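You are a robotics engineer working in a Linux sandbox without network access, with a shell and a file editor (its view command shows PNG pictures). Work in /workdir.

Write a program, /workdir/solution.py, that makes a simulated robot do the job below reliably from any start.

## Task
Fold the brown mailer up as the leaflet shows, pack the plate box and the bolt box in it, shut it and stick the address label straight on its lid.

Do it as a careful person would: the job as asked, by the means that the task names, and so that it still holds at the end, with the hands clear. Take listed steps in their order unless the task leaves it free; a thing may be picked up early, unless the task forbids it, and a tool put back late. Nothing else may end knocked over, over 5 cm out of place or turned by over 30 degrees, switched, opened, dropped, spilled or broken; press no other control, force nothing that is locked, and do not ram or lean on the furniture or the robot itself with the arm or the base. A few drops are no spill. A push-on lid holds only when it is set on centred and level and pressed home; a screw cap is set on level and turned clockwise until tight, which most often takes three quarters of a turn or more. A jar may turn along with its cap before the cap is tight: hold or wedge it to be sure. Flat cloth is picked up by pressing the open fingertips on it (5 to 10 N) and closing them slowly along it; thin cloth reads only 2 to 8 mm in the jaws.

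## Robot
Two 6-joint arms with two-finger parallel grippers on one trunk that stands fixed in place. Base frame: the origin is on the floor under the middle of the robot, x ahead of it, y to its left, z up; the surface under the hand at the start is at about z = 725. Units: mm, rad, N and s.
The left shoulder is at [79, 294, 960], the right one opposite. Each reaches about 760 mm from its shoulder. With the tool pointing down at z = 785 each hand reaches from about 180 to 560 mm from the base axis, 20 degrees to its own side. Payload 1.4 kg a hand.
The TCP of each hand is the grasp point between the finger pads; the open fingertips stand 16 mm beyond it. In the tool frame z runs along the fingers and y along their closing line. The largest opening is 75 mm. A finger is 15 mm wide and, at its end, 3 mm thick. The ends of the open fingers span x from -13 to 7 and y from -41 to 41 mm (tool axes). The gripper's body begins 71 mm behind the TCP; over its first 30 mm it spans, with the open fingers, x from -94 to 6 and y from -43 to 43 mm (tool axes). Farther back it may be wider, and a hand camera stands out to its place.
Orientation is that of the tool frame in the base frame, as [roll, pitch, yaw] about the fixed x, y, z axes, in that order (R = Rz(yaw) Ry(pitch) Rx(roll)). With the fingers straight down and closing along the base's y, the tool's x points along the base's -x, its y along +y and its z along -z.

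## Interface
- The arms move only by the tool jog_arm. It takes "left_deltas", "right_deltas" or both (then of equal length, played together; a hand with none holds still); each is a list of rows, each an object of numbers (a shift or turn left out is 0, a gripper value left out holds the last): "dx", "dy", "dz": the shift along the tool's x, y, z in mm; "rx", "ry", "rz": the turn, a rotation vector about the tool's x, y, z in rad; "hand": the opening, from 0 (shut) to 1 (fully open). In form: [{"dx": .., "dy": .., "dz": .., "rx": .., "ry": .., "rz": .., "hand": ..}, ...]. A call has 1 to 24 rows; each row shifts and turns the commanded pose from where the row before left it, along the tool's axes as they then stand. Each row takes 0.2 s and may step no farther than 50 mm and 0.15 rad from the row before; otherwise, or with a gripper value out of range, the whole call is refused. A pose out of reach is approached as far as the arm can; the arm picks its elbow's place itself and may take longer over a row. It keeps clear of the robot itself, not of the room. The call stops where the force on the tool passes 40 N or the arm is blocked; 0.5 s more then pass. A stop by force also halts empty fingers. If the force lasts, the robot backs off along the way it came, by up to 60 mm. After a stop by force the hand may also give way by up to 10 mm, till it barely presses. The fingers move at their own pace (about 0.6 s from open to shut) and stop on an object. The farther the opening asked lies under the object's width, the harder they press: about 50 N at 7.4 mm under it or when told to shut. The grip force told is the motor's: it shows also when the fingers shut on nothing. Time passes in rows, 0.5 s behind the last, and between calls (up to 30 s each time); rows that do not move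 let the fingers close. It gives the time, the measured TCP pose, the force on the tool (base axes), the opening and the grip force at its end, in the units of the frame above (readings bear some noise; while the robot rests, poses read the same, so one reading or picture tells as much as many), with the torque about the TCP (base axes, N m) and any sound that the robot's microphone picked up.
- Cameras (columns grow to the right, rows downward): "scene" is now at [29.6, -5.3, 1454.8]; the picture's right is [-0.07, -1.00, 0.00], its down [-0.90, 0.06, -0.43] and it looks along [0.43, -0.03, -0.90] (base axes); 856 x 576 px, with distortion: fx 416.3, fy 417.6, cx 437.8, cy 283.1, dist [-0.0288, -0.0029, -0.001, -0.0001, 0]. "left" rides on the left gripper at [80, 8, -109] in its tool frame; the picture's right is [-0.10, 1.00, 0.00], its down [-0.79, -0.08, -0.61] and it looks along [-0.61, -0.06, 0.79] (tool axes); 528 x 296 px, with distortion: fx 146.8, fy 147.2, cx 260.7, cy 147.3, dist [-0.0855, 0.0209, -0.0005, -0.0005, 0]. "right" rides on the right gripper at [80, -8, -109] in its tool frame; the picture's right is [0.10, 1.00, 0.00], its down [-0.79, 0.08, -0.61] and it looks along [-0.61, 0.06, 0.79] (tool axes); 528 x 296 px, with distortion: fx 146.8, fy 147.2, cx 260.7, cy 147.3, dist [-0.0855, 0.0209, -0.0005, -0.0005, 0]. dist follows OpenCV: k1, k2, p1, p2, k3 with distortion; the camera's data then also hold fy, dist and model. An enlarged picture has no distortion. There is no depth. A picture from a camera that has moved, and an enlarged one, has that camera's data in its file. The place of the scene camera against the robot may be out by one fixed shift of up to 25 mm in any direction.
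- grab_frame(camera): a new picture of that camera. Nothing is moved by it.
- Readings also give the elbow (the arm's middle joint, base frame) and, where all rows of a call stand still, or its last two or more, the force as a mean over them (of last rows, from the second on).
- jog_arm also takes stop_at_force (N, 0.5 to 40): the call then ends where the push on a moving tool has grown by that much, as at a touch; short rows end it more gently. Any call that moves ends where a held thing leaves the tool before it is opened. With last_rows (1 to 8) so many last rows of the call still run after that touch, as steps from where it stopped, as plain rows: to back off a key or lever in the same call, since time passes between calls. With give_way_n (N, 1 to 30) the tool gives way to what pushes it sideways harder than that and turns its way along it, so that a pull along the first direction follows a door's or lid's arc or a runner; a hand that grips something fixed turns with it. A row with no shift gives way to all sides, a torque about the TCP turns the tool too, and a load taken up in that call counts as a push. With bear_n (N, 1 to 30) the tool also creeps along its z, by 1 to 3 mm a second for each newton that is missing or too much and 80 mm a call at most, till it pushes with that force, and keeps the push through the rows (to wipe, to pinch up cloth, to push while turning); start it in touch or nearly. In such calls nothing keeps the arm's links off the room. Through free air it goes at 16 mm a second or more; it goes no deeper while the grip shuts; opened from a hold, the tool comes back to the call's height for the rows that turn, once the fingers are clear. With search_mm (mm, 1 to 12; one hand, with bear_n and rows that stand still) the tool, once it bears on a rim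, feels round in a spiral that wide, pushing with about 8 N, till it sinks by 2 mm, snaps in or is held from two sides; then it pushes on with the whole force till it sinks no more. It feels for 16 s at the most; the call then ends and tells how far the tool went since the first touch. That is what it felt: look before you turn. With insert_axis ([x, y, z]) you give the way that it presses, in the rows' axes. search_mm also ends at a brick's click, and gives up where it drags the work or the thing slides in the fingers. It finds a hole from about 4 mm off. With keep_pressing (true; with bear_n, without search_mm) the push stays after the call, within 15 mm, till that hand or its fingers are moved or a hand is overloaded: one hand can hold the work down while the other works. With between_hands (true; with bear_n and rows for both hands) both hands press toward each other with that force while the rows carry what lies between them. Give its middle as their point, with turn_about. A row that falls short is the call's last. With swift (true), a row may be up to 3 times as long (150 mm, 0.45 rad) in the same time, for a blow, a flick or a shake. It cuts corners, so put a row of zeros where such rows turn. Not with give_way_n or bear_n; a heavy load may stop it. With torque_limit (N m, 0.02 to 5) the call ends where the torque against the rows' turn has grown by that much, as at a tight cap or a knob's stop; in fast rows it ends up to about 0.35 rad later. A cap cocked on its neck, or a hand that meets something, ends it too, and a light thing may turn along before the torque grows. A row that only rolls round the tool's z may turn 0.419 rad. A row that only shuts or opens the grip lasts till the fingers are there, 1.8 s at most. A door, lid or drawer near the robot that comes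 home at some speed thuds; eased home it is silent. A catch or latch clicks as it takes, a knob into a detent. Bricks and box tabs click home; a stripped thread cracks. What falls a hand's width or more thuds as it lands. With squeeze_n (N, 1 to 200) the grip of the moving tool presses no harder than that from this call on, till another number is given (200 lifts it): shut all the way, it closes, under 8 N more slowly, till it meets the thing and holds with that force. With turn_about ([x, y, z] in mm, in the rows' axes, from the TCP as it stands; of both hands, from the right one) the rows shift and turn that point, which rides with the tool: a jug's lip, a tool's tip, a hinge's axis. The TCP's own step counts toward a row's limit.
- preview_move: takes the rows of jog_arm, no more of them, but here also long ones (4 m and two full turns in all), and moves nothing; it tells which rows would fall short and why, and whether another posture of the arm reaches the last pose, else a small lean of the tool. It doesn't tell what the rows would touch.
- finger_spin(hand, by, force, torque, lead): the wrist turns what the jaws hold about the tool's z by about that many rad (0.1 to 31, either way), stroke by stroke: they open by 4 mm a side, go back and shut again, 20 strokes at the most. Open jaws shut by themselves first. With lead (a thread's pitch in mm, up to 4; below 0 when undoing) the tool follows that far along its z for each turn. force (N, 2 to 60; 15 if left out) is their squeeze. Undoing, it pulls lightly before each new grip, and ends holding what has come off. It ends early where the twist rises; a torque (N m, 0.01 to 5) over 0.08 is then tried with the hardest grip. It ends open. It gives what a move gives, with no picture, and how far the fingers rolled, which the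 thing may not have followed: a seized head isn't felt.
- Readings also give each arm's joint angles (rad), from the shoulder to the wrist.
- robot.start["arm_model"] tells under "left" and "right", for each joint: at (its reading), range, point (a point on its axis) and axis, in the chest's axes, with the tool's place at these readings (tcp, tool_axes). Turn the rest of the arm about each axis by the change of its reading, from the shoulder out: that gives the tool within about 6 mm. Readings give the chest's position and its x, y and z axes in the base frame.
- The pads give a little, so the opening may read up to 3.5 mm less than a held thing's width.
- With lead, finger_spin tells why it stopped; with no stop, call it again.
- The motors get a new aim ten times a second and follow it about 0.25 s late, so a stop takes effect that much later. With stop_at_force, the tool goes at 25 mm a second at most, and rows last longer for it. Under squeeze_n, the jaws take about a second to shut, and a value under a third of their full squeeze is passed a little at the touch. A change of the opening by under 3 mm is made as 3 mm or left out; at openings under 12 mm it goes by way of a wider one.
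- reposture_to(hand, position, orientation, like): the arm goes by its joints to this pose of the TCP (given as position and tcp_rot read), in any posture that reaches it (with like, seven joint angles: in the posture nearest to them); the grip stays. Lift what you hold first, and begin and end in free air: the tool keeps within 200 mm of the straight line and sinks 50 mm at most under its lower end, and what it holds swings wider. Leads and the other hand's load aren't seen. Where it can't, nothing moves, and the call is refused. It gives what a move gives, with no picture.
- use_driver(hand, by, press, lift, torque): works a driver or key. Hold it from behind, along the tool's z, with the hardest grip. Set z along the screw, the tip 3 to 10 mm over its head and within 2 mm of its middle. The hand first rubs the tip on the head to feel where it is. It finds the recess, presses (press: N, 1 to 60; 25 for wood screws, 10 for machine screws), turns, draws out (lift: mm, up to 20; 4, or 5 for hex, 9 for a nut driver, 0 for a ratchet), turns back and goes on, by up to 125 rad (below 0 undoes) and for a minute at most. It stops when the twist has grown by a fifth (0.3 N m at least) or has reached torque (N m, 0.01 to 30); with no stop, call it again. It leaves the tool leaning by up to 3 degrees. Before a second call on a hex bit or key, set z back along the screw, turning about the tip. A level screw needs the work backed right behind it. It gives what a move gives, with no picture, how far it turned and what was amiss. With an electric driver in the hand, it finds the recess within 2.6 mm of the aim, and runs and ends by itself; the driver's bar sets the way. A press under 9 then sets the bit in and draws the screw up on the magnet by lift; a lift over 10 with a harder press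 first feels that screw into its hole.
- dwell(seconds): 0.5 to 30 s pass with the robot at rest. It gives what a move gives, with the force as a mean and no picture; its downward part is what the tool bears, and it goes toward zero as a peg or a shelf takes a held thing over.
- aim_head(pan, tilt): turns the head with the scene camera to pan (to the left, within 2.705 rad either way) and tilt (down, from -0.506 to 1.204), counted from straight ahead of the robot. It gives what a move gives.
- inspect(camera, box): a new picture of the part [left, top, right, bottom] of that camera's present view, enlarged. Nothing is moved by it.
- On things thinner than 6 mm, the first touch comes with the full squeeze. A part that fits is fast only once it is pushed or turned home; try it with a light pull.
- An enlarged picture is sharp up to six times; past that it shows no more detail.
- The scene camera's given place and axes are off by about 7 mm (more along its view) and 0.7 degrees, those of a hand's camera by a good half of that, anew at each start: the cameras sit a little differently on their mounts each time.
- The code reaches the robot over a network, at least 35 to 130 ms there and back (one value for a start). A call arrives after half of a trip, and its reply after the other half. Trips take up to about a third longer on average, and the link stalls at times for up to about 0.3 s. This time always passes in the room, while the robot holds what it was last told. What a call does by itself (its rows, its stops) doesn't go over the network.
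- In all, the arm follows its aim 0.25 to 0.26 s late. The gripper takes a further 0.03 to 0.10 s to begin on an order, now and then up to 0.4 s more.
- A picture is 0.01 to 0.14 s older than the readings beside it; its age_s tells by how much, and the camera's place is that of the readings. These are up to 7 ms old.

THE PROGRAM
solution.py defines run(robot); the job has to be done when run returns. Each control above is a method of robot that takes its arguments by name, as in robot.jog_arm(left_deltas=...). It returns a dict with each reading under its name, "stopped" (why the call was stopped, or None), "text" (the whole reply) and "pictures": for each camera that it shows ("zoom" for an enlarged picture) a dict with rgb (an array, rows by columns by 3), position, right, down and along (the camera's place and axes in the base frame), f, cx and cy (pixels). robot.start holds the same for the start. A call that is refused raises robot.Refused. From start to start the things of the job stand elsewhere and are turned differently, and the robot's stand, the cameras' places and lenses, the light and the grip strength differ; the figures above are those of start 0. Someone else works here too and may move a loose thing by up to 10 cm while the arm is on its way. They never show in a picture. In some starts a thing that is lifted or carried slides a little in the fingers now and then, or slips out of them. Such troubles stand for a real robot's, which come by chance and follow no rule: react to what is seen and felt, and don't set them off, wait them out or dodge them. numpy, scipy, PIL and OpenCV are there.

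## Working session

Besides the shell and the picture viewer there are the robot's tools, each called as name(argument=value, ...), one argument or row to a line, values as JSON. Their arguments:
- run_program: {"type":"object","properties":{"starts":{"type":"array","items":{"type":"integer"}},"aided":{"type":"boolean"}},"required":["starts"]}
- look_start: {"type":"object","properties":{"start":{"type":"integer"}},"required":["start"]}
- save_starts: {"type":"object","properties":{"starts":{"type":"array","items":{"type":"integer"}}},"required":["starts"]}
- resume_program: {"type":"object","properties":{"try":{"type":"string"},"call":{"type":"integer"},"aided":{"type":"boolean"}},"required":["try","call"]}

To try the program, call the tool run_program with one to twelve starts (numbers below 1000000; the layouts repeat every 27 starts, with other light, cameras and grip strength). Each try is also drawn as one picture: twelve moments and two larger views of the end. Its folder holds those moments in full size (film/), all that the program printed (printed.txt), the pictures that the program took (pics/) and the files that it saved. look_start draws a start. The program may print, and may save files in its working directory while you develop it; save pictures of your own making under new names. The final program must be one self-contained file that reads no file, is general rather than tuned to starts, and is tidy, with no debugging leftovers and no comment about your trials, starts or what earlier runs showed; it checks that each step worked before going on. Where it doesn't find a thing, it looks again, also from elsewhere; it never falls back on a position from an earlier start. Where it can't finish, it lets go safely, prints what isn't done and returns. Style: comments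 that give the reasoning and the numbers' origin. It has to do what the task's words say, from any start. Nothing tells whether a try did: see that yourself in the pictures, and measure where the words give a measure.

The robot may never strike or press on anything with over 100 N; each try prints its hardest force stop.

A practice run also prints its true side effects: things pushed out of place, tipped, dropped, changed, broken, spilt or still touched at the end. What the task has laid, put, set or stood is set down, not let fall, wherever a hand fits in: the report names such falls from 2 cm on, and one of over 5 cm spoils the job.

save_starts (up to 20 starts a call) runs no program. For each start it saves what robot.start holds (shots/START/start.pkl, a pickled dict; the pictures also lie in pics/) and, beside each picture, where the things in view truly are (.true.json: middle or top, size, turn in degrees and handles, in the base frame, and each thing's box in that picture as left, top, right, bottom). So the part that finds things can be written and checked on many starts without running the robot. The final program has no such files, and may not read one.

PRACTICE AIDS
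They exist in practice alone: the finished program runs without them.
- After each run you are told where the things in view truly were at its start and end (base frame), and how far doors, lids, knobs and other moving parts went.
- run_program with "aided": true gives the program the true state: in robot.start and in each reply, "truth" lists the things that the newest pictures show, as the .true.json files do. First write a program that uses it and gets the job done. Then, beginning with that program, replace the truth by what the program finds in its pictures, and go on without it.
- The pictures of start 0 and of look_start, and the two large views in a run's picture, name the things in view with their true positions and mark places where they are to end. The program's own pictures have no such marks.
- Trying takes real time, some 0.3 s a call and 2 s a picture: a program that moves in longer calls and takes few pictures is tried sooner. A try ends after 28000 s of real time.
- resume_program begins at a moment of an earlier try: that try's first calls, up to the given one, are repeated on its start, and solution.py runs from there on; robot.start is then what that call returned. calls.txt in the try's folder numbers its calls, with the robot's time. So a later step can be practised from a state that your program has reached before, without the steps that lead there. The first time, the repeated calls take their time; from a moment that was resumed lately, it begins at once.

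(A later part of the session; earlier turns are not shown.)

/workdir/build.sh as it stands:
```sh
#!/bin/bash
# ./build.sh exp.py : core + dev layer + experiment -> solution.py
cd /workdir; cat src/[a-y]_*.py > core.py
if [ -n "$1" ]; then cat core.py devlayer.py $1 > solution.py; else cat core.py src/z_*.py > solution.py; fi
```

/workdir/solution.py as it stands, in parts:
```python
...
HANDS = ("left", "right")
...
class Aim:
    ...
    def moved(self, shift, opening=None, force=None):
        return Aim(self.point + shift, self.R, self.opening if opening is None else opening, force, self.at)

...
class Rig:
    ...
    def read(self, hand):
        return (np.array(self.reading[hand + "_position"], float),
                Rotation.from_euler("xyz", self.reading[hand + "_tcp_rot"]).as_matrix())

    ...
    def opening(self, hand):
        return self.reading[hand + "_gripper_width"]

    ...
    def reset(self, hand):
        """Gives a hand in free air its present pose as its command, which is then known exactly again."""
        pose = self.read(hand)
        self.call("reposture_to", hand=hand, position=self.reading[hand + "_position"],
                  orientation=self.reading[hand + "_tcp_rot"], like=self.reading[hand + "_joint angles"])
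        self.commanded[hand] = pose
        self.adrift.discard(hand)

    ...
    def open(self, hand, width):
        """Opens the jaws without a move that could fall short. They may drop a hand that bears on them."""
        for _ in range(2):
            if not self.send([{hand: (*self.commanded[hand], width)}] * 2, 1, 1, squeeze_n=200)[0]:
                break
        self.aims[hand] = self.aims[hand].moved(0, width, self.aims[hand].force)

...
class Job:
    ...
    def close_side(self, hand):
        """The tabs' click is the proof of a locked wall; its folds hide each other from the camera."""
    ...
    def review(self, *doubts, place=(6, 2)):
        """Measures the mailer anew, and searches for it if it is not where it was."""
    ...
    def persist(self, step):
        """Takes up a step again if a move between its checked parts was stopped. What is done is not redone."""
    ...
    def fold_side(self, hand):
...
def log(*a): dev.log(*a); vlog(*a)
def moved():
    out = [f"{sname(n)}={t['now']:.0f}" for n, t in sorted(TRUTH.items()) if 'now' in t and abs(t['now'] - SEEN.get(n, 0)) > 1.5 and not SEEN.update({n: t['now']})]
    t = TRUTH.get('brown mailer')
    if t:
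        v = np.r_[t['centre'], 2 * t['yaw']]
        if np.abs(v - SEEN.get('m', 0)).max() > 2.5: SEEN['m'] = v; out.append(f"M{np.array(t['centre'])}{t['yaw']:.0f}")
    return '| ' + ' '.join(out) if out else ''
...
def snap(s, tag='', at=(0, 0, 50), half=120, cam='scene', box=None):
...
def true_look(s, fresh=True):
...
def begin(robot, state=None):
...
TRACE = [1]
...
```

```bash
cd /workdir; ls runs/145_start193 runs/146_start193 | head -70; cat runs/145_start193/printed.txt | head -20; sed -n 440,490p runs/145_start193/calls.txt | cut -c1-120; cat runs/146_start193/marks.txt; tail -22 devlayer.py
```

```text
runs/145_start193:
calls.txt
film
film.png
pics
printed.txt
solution.py

runs/146_start193:
back_wall_has_sunk_1065.pkl
back_wall_has_sunk_1641.pkl
back_wall_has_sunk_2096.pkl
back_wall_has_sunk_692.pkl
back_wall_has_sunk_853.pkl
back_wall_stand_332.pkl
calls.txt
film
film.png
front_wall_has_sunk_1657.pkl
front_wall_has_sunk_2111.pkl
front_wall_has_sunk_708.pkl
front_wall_has_sunk_869.pkl
front_wall_stand_242.pkl
left_back_ear_folded_i_641.pkl
left_front_ear_folded__657.pkl
left_side_come_off_the_79.pkl
left_side_roll_1075.pkl
left_side_roll_1667.pkl
left_side_roll_2120.pkl
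left_side_roll_717.pkl
left_side_roll_880.pkl
left_side_wall_locked_616.pkl
left_wing_is_in_the_wa_1037.pkl
left_wing_is_in_the_wa_1628.pkl
left_wing_is_in_the_wa_2083.pkl
left_wing_is_in_the_wa_668.pkl
left_wing_is_in_the_wa_825.pkl
log.txt
look01.pkl
look02.pkl
look03.pkl
look04.pkl
look05.pkl
look06.pkl
look07.pkl
look08.pkl
look09.pkl
look10.pkl
look11.pkl
look12.pkl
look13.pkl
look14.pkl
look15.pkl
look16.pkl
look17.pkl
look18.pkl
look19.pkl
look20.pkl
look21.pkl
look22.pkl
look23.pkl
look24.pkl
look25.pkl
look26.pkl
look27.pkl
look28.pkl
look29.pkl
look30.pkl
look31.pkl
look32.pkl
Backing out at 1457 s: the tabs do not click
Backing out at 1923 s: the tabs do not click
Backing out at 2393 s: the tabs do not click
Backing out at 2861 s: the tabs do not click
Backing out at 3360 s: the tabs do not click
Stopped: the left side wall is not locked. Not done: fold the left side, fold the right side, pack the boxes, shut the box, stick the label on.
440 943.4 s jog_arm
441 947.3 s jog_arm
442 948.7 s jog_arm
443 950.3 s jog_arm
444 951.9 s jog_arm
445 953.6 s jog_arm
446 955.2 s jog_arm
447 956.0 s jog_arm
448 961.6 s dwell
449 966.8 s jog_arm
450 969.8 s jog_arm
451 969.9 s inspect
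452 976.5 s jog_arm
453 977.9 s jog_arm
454 979.5 s jog_arm
455 981.1 s jog_arm
456 982.5 s jog_arm
457 983.9 s jog_arm
458 984.7 s jog_arm
459 990.3 s dwell
460 995.5 s jog_arm
461 1000.1 s jog_arm
462 1000.3 s inspect
463 1004.4 s jog_arm
464 1005.8 s jog_arm
465 1008.2 s jog_arm
466 1009.8 s dwell
467 1012.5 s jog_arm
468 1015.3 s jog_arm
469 1015.4 s inspect
470 1021.8 s jog_arm
471 1023.1 s jog_arm
472 1024.5 s jog_arm
473 1026.4 s jog_arm
474 1028.0 s dwell
475 1030.0 s jog_arm
476 1035.4 s jog_arm
477 1036.8 s jog_arm
478 1036.8 s inspect
479 1040.2 s jog_arm
480 1044.8 s jog_arm
481 1044.9 s grab_frame
482 1045.5 s inspect
483 1046.2 s inspect
484 1047.2 s inspect
485 1051.3 s jog_arm
486 1057.3 s jog_arm
487 1057.4 s grab_frame
488 1060.2 s jog_arm
489 1062.8 s jog_arm
490 1062.9 s inspect
left_side_come_off_the 79
right_side_come_off_th 153
front_wall_stand 242
back_wall_stand 332
left_side_wall_locked 616
left_back_ear_folded_i 641
left_front_ear_folded_ 657
left_wing_is_in_the_wa 668
back_wall_has_sunk 692
front_wall_has_sunk 708
left_side_roll 717
left_wing_is_in_the_wa 825
back_wall_has_sunk 853
front_wall_has_sunk 869
left_side_roll 880
left_wing_is_in_the_wa 1037
back_wall_has_sunk 1065
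left_side_roll 1075
left_wing_is_in_the_wa 1628
back_wall_has_sunk 1641
front_wall_has_sunk 1657
left_side_roll 1667
left_wing_is_in_the_wa 2083
back_wall_has_sunk 2096
front_wall_has_sunk 2111
left_side_roll 2120
    def dry_sight(job, names, camera='scene'):
        for n in names:
            t = TRUTH['address label' if n == 'label' else n]
            if n not in job.blocks: job.remember(n, Block(t['centre'], yawed(t['yaw']), SIZES[n]))
            if n == 'label' and n not in job.things: job.remember(n, Block(job.mailer(LABEL_SPOT), job.mailer.R, SIZES[n]))
        return []
    Job.sight = dry_sight
    def dry_find(job):
        t = TRUTH['brown mailer']; job.mailer = Frame([*t['centre'][:2], 725.], t['yaw'])
    Job.find_mailer = dry_find
    Job.calibrate = lambda job: True
    _edge = locate_edge
    def locate_leaflet(view, z):
        e = _edge(view, z); f = TRUTH['address label']['centre']; y1 = np.clip(f[1] + 250, -150, 50)
        P = np.array([(e + 440, y, z + h) for y in np.arange(y1 - 420, y1, 10) for h in (0, 40, 80)] + [(x, y1, z + h) for x in np.arange(e + 440, 900, 10) for h in (0, 40, 80)])
        return P[cKDTree(JOB.mailer(card_points({}))).query(P)[0] > 25]

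def truepose(job, hand):
    view = job.view(hand); eye, R0 = view.eye.copy(), view.R.copy()
    card, found, cov = fit_card([view], Card(job.mailer, job.angles), {"camera": (8, 3)}, (25, 16, 12, 8, 5, 4, 3, 3))
    Q = view.R @ R0.T; p, R = job.rig.pose(hand)
    return view.eye + Q @ (p - eye), Q @ R, share(found), view, card
```

```bash
cd /workdir; cat > tmp/res.py <<'EOF'
@guarded
def run(robot):
    here = os.getcwd()
    if here.endswith('200'):
        job = begin(robot, '/workdir/runs/146_start200/right_wing_is_in_the_w_757.pkl'); TRACE[0] = 1
        job.persist(lambda: job.fold_side('right'))
        job.snap('done'); return
    job = begin(robot, '/workdir/runs/146_start193/left_side_roll_717.pkl' if here.endswith('193') else '/workdir/runs/143_start186/left_side_roll_369.pkl')
    job.holding = None; job.locked = set(); TRACE[0] = 0
    for h in HANDS: job.rig.reset(h); job.rig.aims[h] = job.rig.here(h).moved(0, job.rig.opening(h))
    true_look(job); job.snap('start'); job.review(); TRACE[0] = 1
    try: job.close_side('left')
    except Blocked as e: log('BLOCKED', e)
    job.snap('done'); job.snap('hand', cam='left')
EOF
./build.sh tmp/res.py; python3 -c "import ast;ast.parse(open('solution.py').read())"; ls runs/143_start186/left_side_roll*; ls runs/146_start200/right_wing*
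```

```text
runs/143_start186/left_side_roll_369.pkl
runs/146_start200/right_wing_is_in_the_w_757.pkl
```

resume_program(
  try="145_start193",
  call=480,
  aided=true,
)

```text
start 193: the program ran to its end; ended at 1395 s after 258 calls; force stops 0; side effects: kit box left side is still touched; kit box left inner is still touched; kit box left roll is still touched; picture: runs/147_start193/film.png
truly, at the start (base frame, mm): brown mailer middle [526.0, 241.0, 726.0], turned 155.0 degrees; plate box middle [444.0, 441.0, 735.0], turned 16.0 degrees; brown mailer inside top [524.0, 237.0, 728.0], turned 155.0 degrees; bolt box middle [502.0, 601.0, 734.0], turned 44.0 degrees; address label middle [359.0, -178.0, 800.0], turned -62.0 degrees; brown mailer right lid wing middle [337.0, 125.0, 726.0], turned to 0.0 degrees (shut 90.0, open 0.0); brown mailer tuck flap middle [409.0, -5.0, 726.0], turned to -0.0 degrees (shut 90.0, open 0.0); brown mailer right inner wall middle [337.0, 330.0, 726.0], turned to 0.0 degrees (shut 90.0, open 0.0); brown mailer lid middle [447.0, 74.0, 726.0], turned to -0.0 degrees (shut 90.0, open 0.0); brown mailer right wall top middle [368.0, 316.0, 726.0], turned to 0.0 degrees (shut 90.0, open 0.0); brown mailer right back ear middle [367.0, 214.0, 726.0], turned to 0.0 degrees (shut 90.0, open 0.0); brown mailer right outer wall middle [399.0, 301.0, 726.0], turned to 0.0 degrees (shut 90.0, open 0.0); label feeder middle [399.0, -157.0, 762.0], turned -62.0 degrees; brown mailer right front ear middle [446.0, 380.0, 726.0], turned to -0.0 degrees (shut 90.0, open 0.0); brown mailer back wall middle [486.0, 156.0, 726.0], turned to -0.0 degrees (shut 90.0, open 0.0); brown mailer left lid wing middle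 [555.0, 21.0, 726.0], turned to 0.0 degrees (shut 90.0, open 0.0)
truly, at the end (base frame, mm): brown mailer middle [488.0, 62.0, 726.0], turned -64.0 degrees; plate box middle [444.0, 442.0, 735.0], turned 16.0 degrees; brown mailer inside top [492.0, 64.0, 728.0], turned -64.0 degrees; bolt box middle [502.0, 601.0, 734.0], turned 44.0 degrees; address label middle [359.0, -178.0, 800.0], turned -62.0 degrees; brown mailer left outer wall middle [441.0, 160.0, 758.0], turned to 90.4 degrees (shut 90.0, open 0.0); brown mailer left inner wall middle [444.0, 154.0, 758.0], turned to 89.0 degrees (shut 90.0, open 0.0); brown mailer left wall top middle [443.0, 156.0, 789.0], turned to 91.5 degrees (shut 90.0, open 0.0); brown mailer left front ear middle [411.0, 141.0, 758.0], turned to 90.0 degrees (shut 90.0, open 0.0); brown mailer left lid wing middle [494.0, 199.0, 850.0], turned to 6.2 degrees (shut 90.0, open 0.0); brown mailer back wall middle [545.0, 90.0, 758.0], turned to 87.7 degrees (shut 90.0, open 0.0); brown mailer front wall middle [432.0, 35.0, 758.0], turned to 87.7 degrees (shut 90.0, open 0.0); brown mailer lid middle [549.0, 92.0, 849.0], turned to -0.7 degrees (shut 90.0, open 0.0); brown mailer tuck flap middle [553.0, 94.0, 937.0], turned to 0.1 degrees (shut 90.0, open 0.0); brown mailer right back ear middle [603.0, -29.0, 757.0], turned to -0.9 degrees (shut 90.0, open 0.0); brown mailer right outer wall middle [550.0, -63.0, 727.0], turned to 0.3 degrees (shut 90.0, open 0.0)
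truly, parts that move: brown mailer right lid wing turns from 90 (shut) to 0 (open) degrees: 0 at the start, -2.1 to 0.1 on the way, -1.5 at the end; brown mailer tuck flap turns from 90 (shut) to 0 (open) degrees: -0 at the start, -0 to 0.1 on the way, 0.1 at the end; brown mailer right inner wall turns from 90 (shut) to 0 (open) degrees: 0 at the start, 0 to 43.1 on the way, 16.1 at the end; brown mailer lid turns from 90 (shut) to 0 (open) degrees: -0 at the start, -0.7 to 4.9 on the way, -0.7 at the end; brown mailer right wall top turns from 90 (shut) to 0 (open) degrees: 0 at the start, -0.2 to 1.6 on the way, 0.3 at the end; brown mailer right back ear turns from 90 (shut) to 0 (open) degrees: 0 at the start, -4.6 to 0.3 on the way, -0.9 at the end; brown mailer right outer wall turns from 90 (shut) to 0 (open) degrees: 0 at the start, -0.1 to 2.2 on the way, 0.3 at the end; brown mailer right front ear turns from 90 (shut) to 0 (open) degrees: -0 at the start, -7 to 1.2 on the way, -1.3 at the end
```

```bash
cd /workdir; cut -c1-200 runs/147_start193/log.txt | sed -n 1,60p; grep -c . runs/147_start193/verbose.txt; grep -E "press:|latch|click" runs/147_start193/verbose.txt | cut -c1-170 | awk 'NR%3==1' | head -70
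```

```text
SNAP 0 1046s start: Lbe=91 Lfe=88 Linner=18 Lwing=6 front=79 | [474.0, 69.0, 726.0] yaw -68 tilt 0
   look share 0.84 moved [2. 2.] -0.0
      true/seen front=79/79 Lbe=91/91 Lfe=88/88 Linner=18/18 Lwing=6/8 | err [ 3. -1.] -0.0
   arranged [477.  68.] -68 worth [24.]
   travel left attempt 0 lack 0 ends [-203.  -14.] [  -9. -152.]
   holder right score -3 at [88. -9.  3.] z [-4.  0. -9.] x [-9.  0.  4.]
   travel right attempt 1 lack 0 ends [-175.  -14.] [  6. -64.]
   approach 0.76
   look share 0.84 moved [0. 1.] 0.1
      true/seen back=79/80 Rinner=16/15 | err [ 4. -1.] 0.0
SNAP 1 1070s miss [-1. -3. -3.] bias -2 w0 F[-1. -0.  0.]: Lbe=91 Linner=40 Louter=21 Ltop=12 Lwing=6 Rinner=16 front=79 | [474.0, 69.0, 726.0] yaw -68 tilt 0
SNAP 2 1071s miss [-2. -0. -5.] bias -2 w37 F[-2. -1. -0.]: Lbe=91 Lfe=88 Linner=36 Louter=54 Ltop=10 Lwing=6 Rinner=16 | [474.0, 69.0, 726.0] yaw -68 tilt 0
SNAP 3 1073s miss [ 1.  4. -2.] bias -1 w75 F[-1. -1.  1.]: Lbe=91 Lfe=88 Linner=33 Louter=83 Ltop=8 Lwing=6 Rinner=16 | [474.0, 69.0, 726.0] yaw -68 tilt 0
SNAP 4 1073s lifted w75 F[-1. -1.  1.]: Lbe=91 Lfe=88 Linner=33 Louter=83 Ltop=8 Lwing=6 Rinner=16 | [474.0, 69.0, 726.0] yaw -68 tilt 0
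SNAP 5 1074s miss [1. 5. 7.] bias -4 w75 F[-1.  1.  1.]: Lbe=97 Lfe=98 Linner=42 Louter=92 Ltop=13 Lwing=6 Rinner=16 | [474.0, 69.0, 726.0] yaw -68 tilt 0
SNAP 6 1076s miss [5. 3. 2.] bias -4 w75 F[-1. -1.  4.]: Lbe=105 Lfe=106 Linner=50 Louter=93 Ltop=22 Lwing=6 Rinner=16 | [474.0, 69.0, 726.0] yaw -68 tilt 0
1103s stopped in row 3 (left hand): the arm was blocked; the commanded pose is now the measured one
1124s stopped in row 3 (left hand): the arm was blocked; the commanded pose is now the measured one
1149s stopped in row 3 (left hand): the arm was blocked; the commanded pose is now the measured one
1164s stopped in row 10 (left hand): the arm was blocked; the commanded pose is now the measured one
1179s stopped in row 11 (left hand): the arm was blocked; the commanded pose is now the measured one
1194s stopped in row 11 (left hand): the arm was blocked; the commanded pose is now the measured one
1222s stopped in row 3 (left hand): the arm was blocked; the commanded pose is now the measured one
1238s stopped in row 11 (left hand): the arm was blocked; the commanded pose is now the measured one
1260s stopped in row 3 (left hand): the arm was blocked; the commanded pose is now the measured one
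1275s stopped in row 11 (left hand): the arm was blocked; the commanded pose is now the measured one
1291s stopped in row 12 (left hand): the arm was blocked; the commanded pose is now the measured one
1306s stopped in row 12 (left hand): the arm was blocked; the commanded pose is now the measured one
1322s stopped in row 13 (left hand): the arm was blocked; the commanded pose is now the measured one
1346s stopped in row 3 (left hand): the arm was blocked; the commanded pose is now the measured one
1364s heard: click, click stopped in row 3 (left hand): the arm was blocked; the commanded pose is now the measured one
SNAP 7 1376s latch 32 24 clicks 2 w10 F[-2. -2.  4.]: Lbe=90 Lfe=90 Linner=101 Louter=90 Ltop=80 Rfe=-6 Router=2 back=84 front=84 | [512.0, 41.0, 730.0] yaw -67 tilt 2
   travel right attempt 0 lack 0 ends [25.  5.] [-176.  -10.]
   reset right
SNAP 8 1395s done: Lbe=90 Lfe=90 Linner=89 Louter=90 Ltop=92 Lwing=6 back=88 front=88 | [488.0, 62.0, 726.0] yaw -64 tilt 0
SNAP 9 1395s hand: Lbe=90 Lfe=90 Linner=89 Louter=90 Ltop=92 Lwing=6 back=88 front=88 | [488.0, 62.0, 726.0] yaw -64 tilt 0
END real 650s cpu 6s sim 1395s calls 258
121
1089s latch_side:2166 l e[-1 -1 -0] F[-1 -1 8] w19/29 r e[2 -1 -2] F[0 -3 19] w62/0 | Ltop=35
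1093s latch_side:2169 l e[ 1 -2 -11] F[2 3 7] w17/4 r e[2 -0 -2] F[0 -2 20] w62/0 | Ltop=50
1097s latch_side:2177 l e[-2 -0 -1] F[-0 -0 23] w10/12 r e[2 -0 -2] F[-0 -2 19] w62/0 | Ltop=59
1121s latch_side:2177 l e[15 -0 -4] F[-4 -3 14] w18/24 r e[0 1 -1] F[-1 -0 19] w62/0 | front=83 Rfe=-4 M[485 63 726]-67
1140s latch_side:2169 l e[11 -0 -1] F[2 -1 11] w10/6 r e[0 -0 -0] F[1 1 2] w62/0 
1145s latch_side:2177 l e[12 -0 1] F[-3 -3 18] w10/24 r e[0 -1 -0] F[1 -0 0] w62/0 | Linner=116 Ltop=63
1210s latch_side:2169 l e[5 -2 -5] F[0 -1 2] w10/12 r e[-0 -0 -0] F[0 -0 -1] w62/0 
1215s latch_side:2177 l e[3 -1 -1] F[1 -1 22] w10/11 r e[-0 -0 -0] F[0 0 1] w62/0 | Linner=116 Ltop=64
1220s latch_side:2177 l e[19 4 -0] F[-4 -2 21] w13/30 r e[-1 -0 -0] F[-1 1 -0] w62/0 | Ltop=71 M[490 55 726]-69
1253s latch_side:2169 l e[6 -3 -3] F[0 -1 6] w10/12 r e[-0 -1 -0] F[0 -0 0] w62/0 
1258s latch_side:2177 l e[8 0 1] F[-6 -3 24] w10/26 r e[-0 -1 -0] F[-1 0 0] w62/0 | Linner=108 Ltop=72
1340s latch_side:2169 l e[2 -2 -1] F[0 -1 19] w10/13 r e[0 0 0] F[-0 -1 0] w62/0 
1344s latch_side:2177 l e[9 1 -1] F[-4 -3 23] w13/28 r e[0 0 0] F[-0 -0 1] w62/0 | Linner=105 Ltop=76
SNAP 7 1376s latch 32 24 clicks 2 w10 F[-2 -2 4]: Lbe=90 Lfe=90 Linner=101 Louter=90 Ltop=80 Rfe=-6 Router=2 back=84 front=84 | [512.0, 41.0, 730.0] yaw -67 tilt 2
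1382s latch_side:2189 l e[3 -2 -1] F[-0 2 16] w22/0 r e[-0 -0 0] F[-0 -1 -1] w62/0 
1394s latch_side:2193 l e[7 0 0] F[-1 -2 12] w10/31 
```

```bash
cd /workdir; sed -n '/^1076s/,$p' runs/147_start193/verbose.txt | cut -c1-260 | head -75
```

```text
1076s track:1915 l e[-5 -3 -5] F[-1 -1 4] w75/0 r e[1 -1 -2] F[-0 -3 19] w62/0 | Lbe=105 Lfe=106 Linner=50 Ltop=22
SNAP 6 1076s miss [5 3 2] bias -4 w75 F[-1 -1 4]: Lbe=105 Lfe=106 Linner=50 Louter=93 Ltop=22 Lwing=6 Rinner=16 | [474.0, 69.0, 726.0] yaw -68 tilt 0
1077s roll_side:2132 l e[-6 -5 -6] F[-1 -0 2] w56/0 r e[1 -1 -2] F[-2 -4 18] w62/0 | Linner=65 Ltop=25
1078s roll_side:2132 l e[-7 -7 -9] F[-1 -1 2] w56/1 r e[1 -1 -2] F[1 -3 18] w62/0 | Lbe=102 Lfe=102
1079s roll_side:2132 l e[-8 -8 -12] F[-1 0 1] w56/1 r e[1 -1 -2] F[0 -3 18] w62/0 | Lbe=101 Lfe=101 Linner=67
1080s roll_side:2132 l e[-5 -8 -8] F[-2 -1 2] w53/1 r e[1 -1 -2] F[0 -3 19] w62/0 | Lbe=98 Lfe=98 Linner=72
1080s roll_side:2132 l e[-3 -8 -8] F[1 2 3] w53/0 r e[1 -1 -2] F[-2 -3 19] w62/0 
1081s roll_side:2132 l e[-4 -7 -9] F[1 2 1] w53/0 r e[1 -1 -2] F[-0 -2 19] w62/0 | Lbe=95 Lfe=95 Linner=73
1083s roll_side:2132 l e[-4 -8 -8] F[-1 0 2] w48/0 r e[1 -1 -2] F[-0 -2 19] w62/0 | Lbe=92 Lfe=92 Linner=84
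1084s roll_side:2132 l e[-3 -8 -7] F[-1 -1 3] w43/0 r e[1 -1 -2] F[-0 -2 18] w62/0 | Linner=93
1085s roll_side:2132 l e[-1 -6 -4] F[-0 -1 2] w38/0 r e[1 -1 -2] F[0 -3 18] w62/0 | Linner=102
1086s roll_side:2132 l e[-0 -5 -3] F[1 1 3] w38/0 r e[1 -1 -2] F[0 -2 19] w62/0 
1087s roll_side:2142 l e[3 -2 10] F[-3 -6 11] w22/52 r e[2 -1 -2] F[-1 -2 18] w62/0 | Lbe=90 Lfe=90 Linner=123 Louter=90 Ltop=28
1089s latch_side:2166 l e[-1 -1 -0] F[-1 -1 8] w19/29 r e[2 -1 -2] F[0 -3 19] w62/0 | Ltop=35
1091s latch_side:2169 l e[3 -0 -0] F[-2 -1 6] w18/11 r e[2 -0 -2] F[-1 -3 19] w62/0 | Ltop=40
1092s latch_side:2169 l e[2 -0 -2] F[0 -2 12] w17/6 r e[2 -0 -2] F[-0 -3 20] w62/0 | Ltop=44
1093s latch_side:2169 l e[ 1 -2 -11] F[2 3 7] w17/4 r e[2 -0 -2] F[0 -2 20] w62/0 | Ltop=50
1094s latch_side:2169 l e[0 -2 -8] F[0 1 11] w16/6 r e[2 -0 -2] F[-0 -2 19] w62/0 | Linner=122 Ltop=53
1096s latch_side:2169 l e[1 0 -0] F[1 -1 18] w14/5 r e[2 -0 -2] F[-0 -3 18] w62/0 | Ltop=56
1097s latch_side:2177 l e[-2 -0 -1] F[-0 -0 23] w10/12 r e[2 -0 -2] F[-0 -2 19] w62/0 | Ltop=59
1099s latch_side:2177 l e[1 -0 -0] F[-4 -4 22] w12/19 r e[2 -0 -2] F[-0 -1 20] w62/0 | Linner=118 Ltop=61
1101s latch_side:2177 l e[3 0 -1] F[-5 -3 22] w15/25 r e[2 -0 -2] F[-0 -2 19] w62/0 | Linner=115 Ltop=64
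1103s stopped in row 3 (left hand): the arm was blocked; the commanded pose is now the measured one
 STOP l F[0 1 2] T[-7 -0 -1] q[31 41 0 114 -0 133 37] m0.79 r F[2 1 -0] T[0 0 0] q[21 76 0 43 63 66 86] m0.22 {'squeeze_n': 26.0}
1121s latch_side:2177 l e[15 -0 -4] F[-4 -3 14] w18/24 r e[0 1 -1] F[-1 -0 19] w62/0 | front=83 Rfe=-4 M[485 63 726]-67
1122s latch_side:2177 l e[17 1 -2] F[-3 -4 20] w21/29 r e[0 1 -1] F[-1 1 19] w62/0 
1124s stopped in row 3 (left hand): the arm was blocked; the commanded pose is now the measured one
 STOP l F[-1 2 4] T[-9 -1 -4] q[32 46 0 105 11 137 37] m0.72 r F[2 1 1] T[-1 1 1] q[21 76 0 42 63 66 86] m0.20 {'squeeze_n': 26.0}
1138s latch_side:2169 l e[11 1 1] F[2 -0 4] w10/6 r e[0 -0 -0] F[-1 1 -0] w62/0 | Linner=119 Ltop=61 Rfe=-2 M[487 58 726]-69
1140s latch_side:2169 l e[11 -0 -1] F[2 -1 11] w10/6 r e[0 -0 -0] F[1 1 2] w62/0 
1141s latch_side:2169 l e[10 -0 -0] F[2 -1 14] w10/6 r e[0 -0 -0] F[-0 0 0] w62/0 
1143s latch_side:2177 l e[8 -2 -2] F[4 0 18] w9/13 r e[0 -1 -0] F[0 0 0] w62/0 
1145s latch_side:2177 l e[12 -0 1] F[-3 -3 18] w10/24 r e[0 -1 -0] F[1 -0 0] w62/0 | Linner=116 Ltop=63
1146s latch_side:2177 l e[15 1 -0] F[-5 -4 18] w11/26 r e[0 -1 -0] F[1 -0 0] w62/0 | Linner=115 Ltop=65
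1149s stopped in row 3 (left hand): the arm was blocked; the commanded pose is now the measured one
 STOP l F[-0 2 3] T[-9 -1 -3] q[30 41 0 113 -4 128 37] m0.88 r F[2 0 2] T[-1 1 0] q[20 76 0 42 62 68 86] m0.20 {'squeeze_n': 32.0}
1164s stopped in row 10 (left hand): the arm was blocked; the commanded pose is now the measured one
 STOP l F[-1 1 2] T[-10 -1 -4] q[30 43 0 110 -2 127 39] m0.89 r F[2 0 -0] T[0 0 1] q[20 76 0 42 61 68 86] m0.21 {'squeeze_n': 32.0}
1179s stopped in row 11 (left hand): the arm was blocked; the commanded pose is now the measured one
 STOP l F[1 -2 1] T[-5 0 -2] q[31 44 0 107 2 127 39] m0.88 r F[1 1 1] T[-1 1 0] q[20 76 0 42 60 68 86] m0.19 {'squeeze_n': 32.0}
1194s stopped in row 11 (left hand): the arm was blocked; the commanded pose is now the measured one
 STOP l F[1 0 1] T[-6 -0 -1] q[31 45 0 103 5 128 40] m0.87 r F[0 0 -0] T[0 0 -0] q[20 76 0 42 60 68 86] m0.20 {'squeeze_n': 32.0}
1208s latch_side:2169 l e[7 -1 -3] F[1 0 0] w10/12 r e[-0 0 -0] F[1 1 0] w62/0 | back=83 Linner=118 Ltop=61 M[481 63 730]-70
1210s latch_side:2169 l e[5 -2 -5] F[0 -1 2] w10/12 r e[-0 -0 -0] F[0 -0 -1] w62/0 
1213s latch_side:2169 l e[4 -2 -3] F[-1 -3 17] w10/12 r e[-0 -0 -0] F[0 0 -0] w62/0 | M[480 63 726]-69
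1214s latch_side:2169 l e[5 -1 -0] F[-1 -1 18] w10/12 r e[-0 -0 -0] F[-0 0 -0] w62/0 
1215s latch_side:2177 l e[3 -1 -1] F[1 -1 22] w10/11 r e[-0 -0 -0] F[0 0 1] w62/0 | Linner=116 Ltop=64
1216s latch_side:2177 l e[6 0 1] F[-5 -3 22] w11/23 r e[-0 -0 -0] F[-0 -0 0] w62/0 | Linner=114 Ltop=66
1218s latch_side:2177 l e[12 2 -0] F[-5 -2 21] w12/28 r e[-1 -0 -0] F[0 0 -1] w62/0 | Linner=111 Ltop=69 M[484 59 726]-69
1220s latch_side:2177 l e[19 4 -0] F[-4 -2 21] w13/30 r e[-1 -0 -0] F[-1 1 -0] w62/0 | Ltop=71 M[490 55 726]-69
1221s latch_side:2177 l e[25 4 -1] F[-4 -3 21] w15/30 r e[-0 -0 -0] F[1 1 0] w62/0 | Linner=107 Ltop=73 M[496 52 726]-69
1222s stopped in row 3 (left hand): the arm was blocked; the commanded pose is now the measured one
 STOP l F[-1 2 2] T[-7 -0 -2] q[30 45 0 107 3 131 37] m0.83 r F[0 -1 1] T[-0 1 0] q[20 76 0 42 59 68 86] m0.20 {'squeeze_n': 28.0}
1238s stopped in row 11 (left hand): the arm was blocked; the commanded pose is now the measured one
 STOP l F[-0 0 1] T[-7 -0 -2] q[31 46 0 104 4 129 40] m0.86 r F[1 -0 0] T[-1 0 0] q[19 76 0 42 58 68 86] m0.19 {'squeeze_n': 28.0}
1252s latch_side:2169 l e[8 -1 -3] F[1 0 1] w10/11 r e[-0 -1 -0] F[0 -1 -0] w62/0 | Linner=114 Ltop=66 M[482 61 728]-70
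1253s latch_side:2169 l e[6 -3 -3] F[0 -1 6] w10/12 r e[-0 -1 -0] F[0 -0 0] w62/0 
1255s latch_side:2169 l e[6 -2 -2] F[-1 -0 18] w10/12 r e[-0 -1 -0] F[0 -0 0] w62/0 
1256s latch_side:2177 l e[4 -1 -2] F[-0 0 21] w10/12 r e[-0 -1 -0] F[-0 1 -0] w62/0 | Linner=111 Ltop=69
1258s latch_side:2177 l e[8 0 1] F[-6 -3 24] w10/26 r e[-0 -1 -0] F[-1 0 0] w62/0 | Linner=108 Ltop=72
1260s stopped in row 3 (left hand): the arm was blocked; the commanded pose is now the measured one
 STOP l F[-0 1 2] T[-6 0 -2] q[29 40 0 116 -8 127 37] m0.90 r F[0 1 -0] T[-0 0 0] q[19 76 0 42 58 68 86] m0.18 {'squeeze_n': 27.666666666666664}
1275s stopped in row 11 (left hand): the arm was blocked; the commanded pose is now the measured one
 STOP l F[1 -1 1] T[-4 0 -0] q[29 42 0 112 -5 126 39] m0.90 r F[-1 -0 1] T[0 -0 0] q[19 76 0 42 59 68 86] m0.19 {'squeeze_n': 34.0}
1291s stopped in row 12 (left hand): the arm was blocked; the commanded pose is now the measured one
 STOP l F[0 -1 0] T[-3 -0 0] q[30 43 0 109 -2 126 41] m0.90 r F[-1 -0 -0] T[-1 0 0] q[19 76 0 41 59 68 86] m0.18 {'squeeze_n': 34.0}
1306s stopped in row 12 (left hand): the arm was blocked; the commanded pose is now the measured one
 STOP l F[0 0 1] T[-4 -0 0] q[31 45 0 106 1 127 41] m0.89 r F[1 1 0] T[-0 0 0] q[19 76 0 41 58 68 86] m0.18 {'squeeze_n': 34.0}
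1322s stopped in row 13 (left hand): the arm was blocked; the commanded pose is now the measured one
 STOP l F[0 -2 0] T[-4 -0 -1] q[31 46 0 103 3 128 41] m0.87 r F[2 2 0] T[-0 0 0] q[19 76 0 41 58 68 86] m0.18 {'squeeze_n': 34.0}
1336s latch_side:2169 l e[8 -1 -2] F[2 1 0] w10/13 r e[0 0 0] F[-0 1 -0] w62/0 | Linner=113 Ltop=67
1338s latch_side:2169 l e[4 -3 -5] F[-1 -1 3] w10/13 r e[0 0 0] F[-0 0 0] w62/0 | M[481 64 727]-68
1340s latch_side:2169 l e[2 -2 -1] F[0 -1 19] w10/13 r e[0 0 0] F[-0 -1 0] w62/0 
1341s latch_side:2177 l e[0 -2 -2] F[2 1 22] w10/12 r e[0 0 0] F[1 -1 -0] w62/0 | Linner=110 Ltop=70
1342s latch_side:2177 l e[5 1 1] F[-5 -2 24] w10/23 r e[0 0 0] F[1 -0 -0] w62/0 | Linner=108 Ltop=72
```

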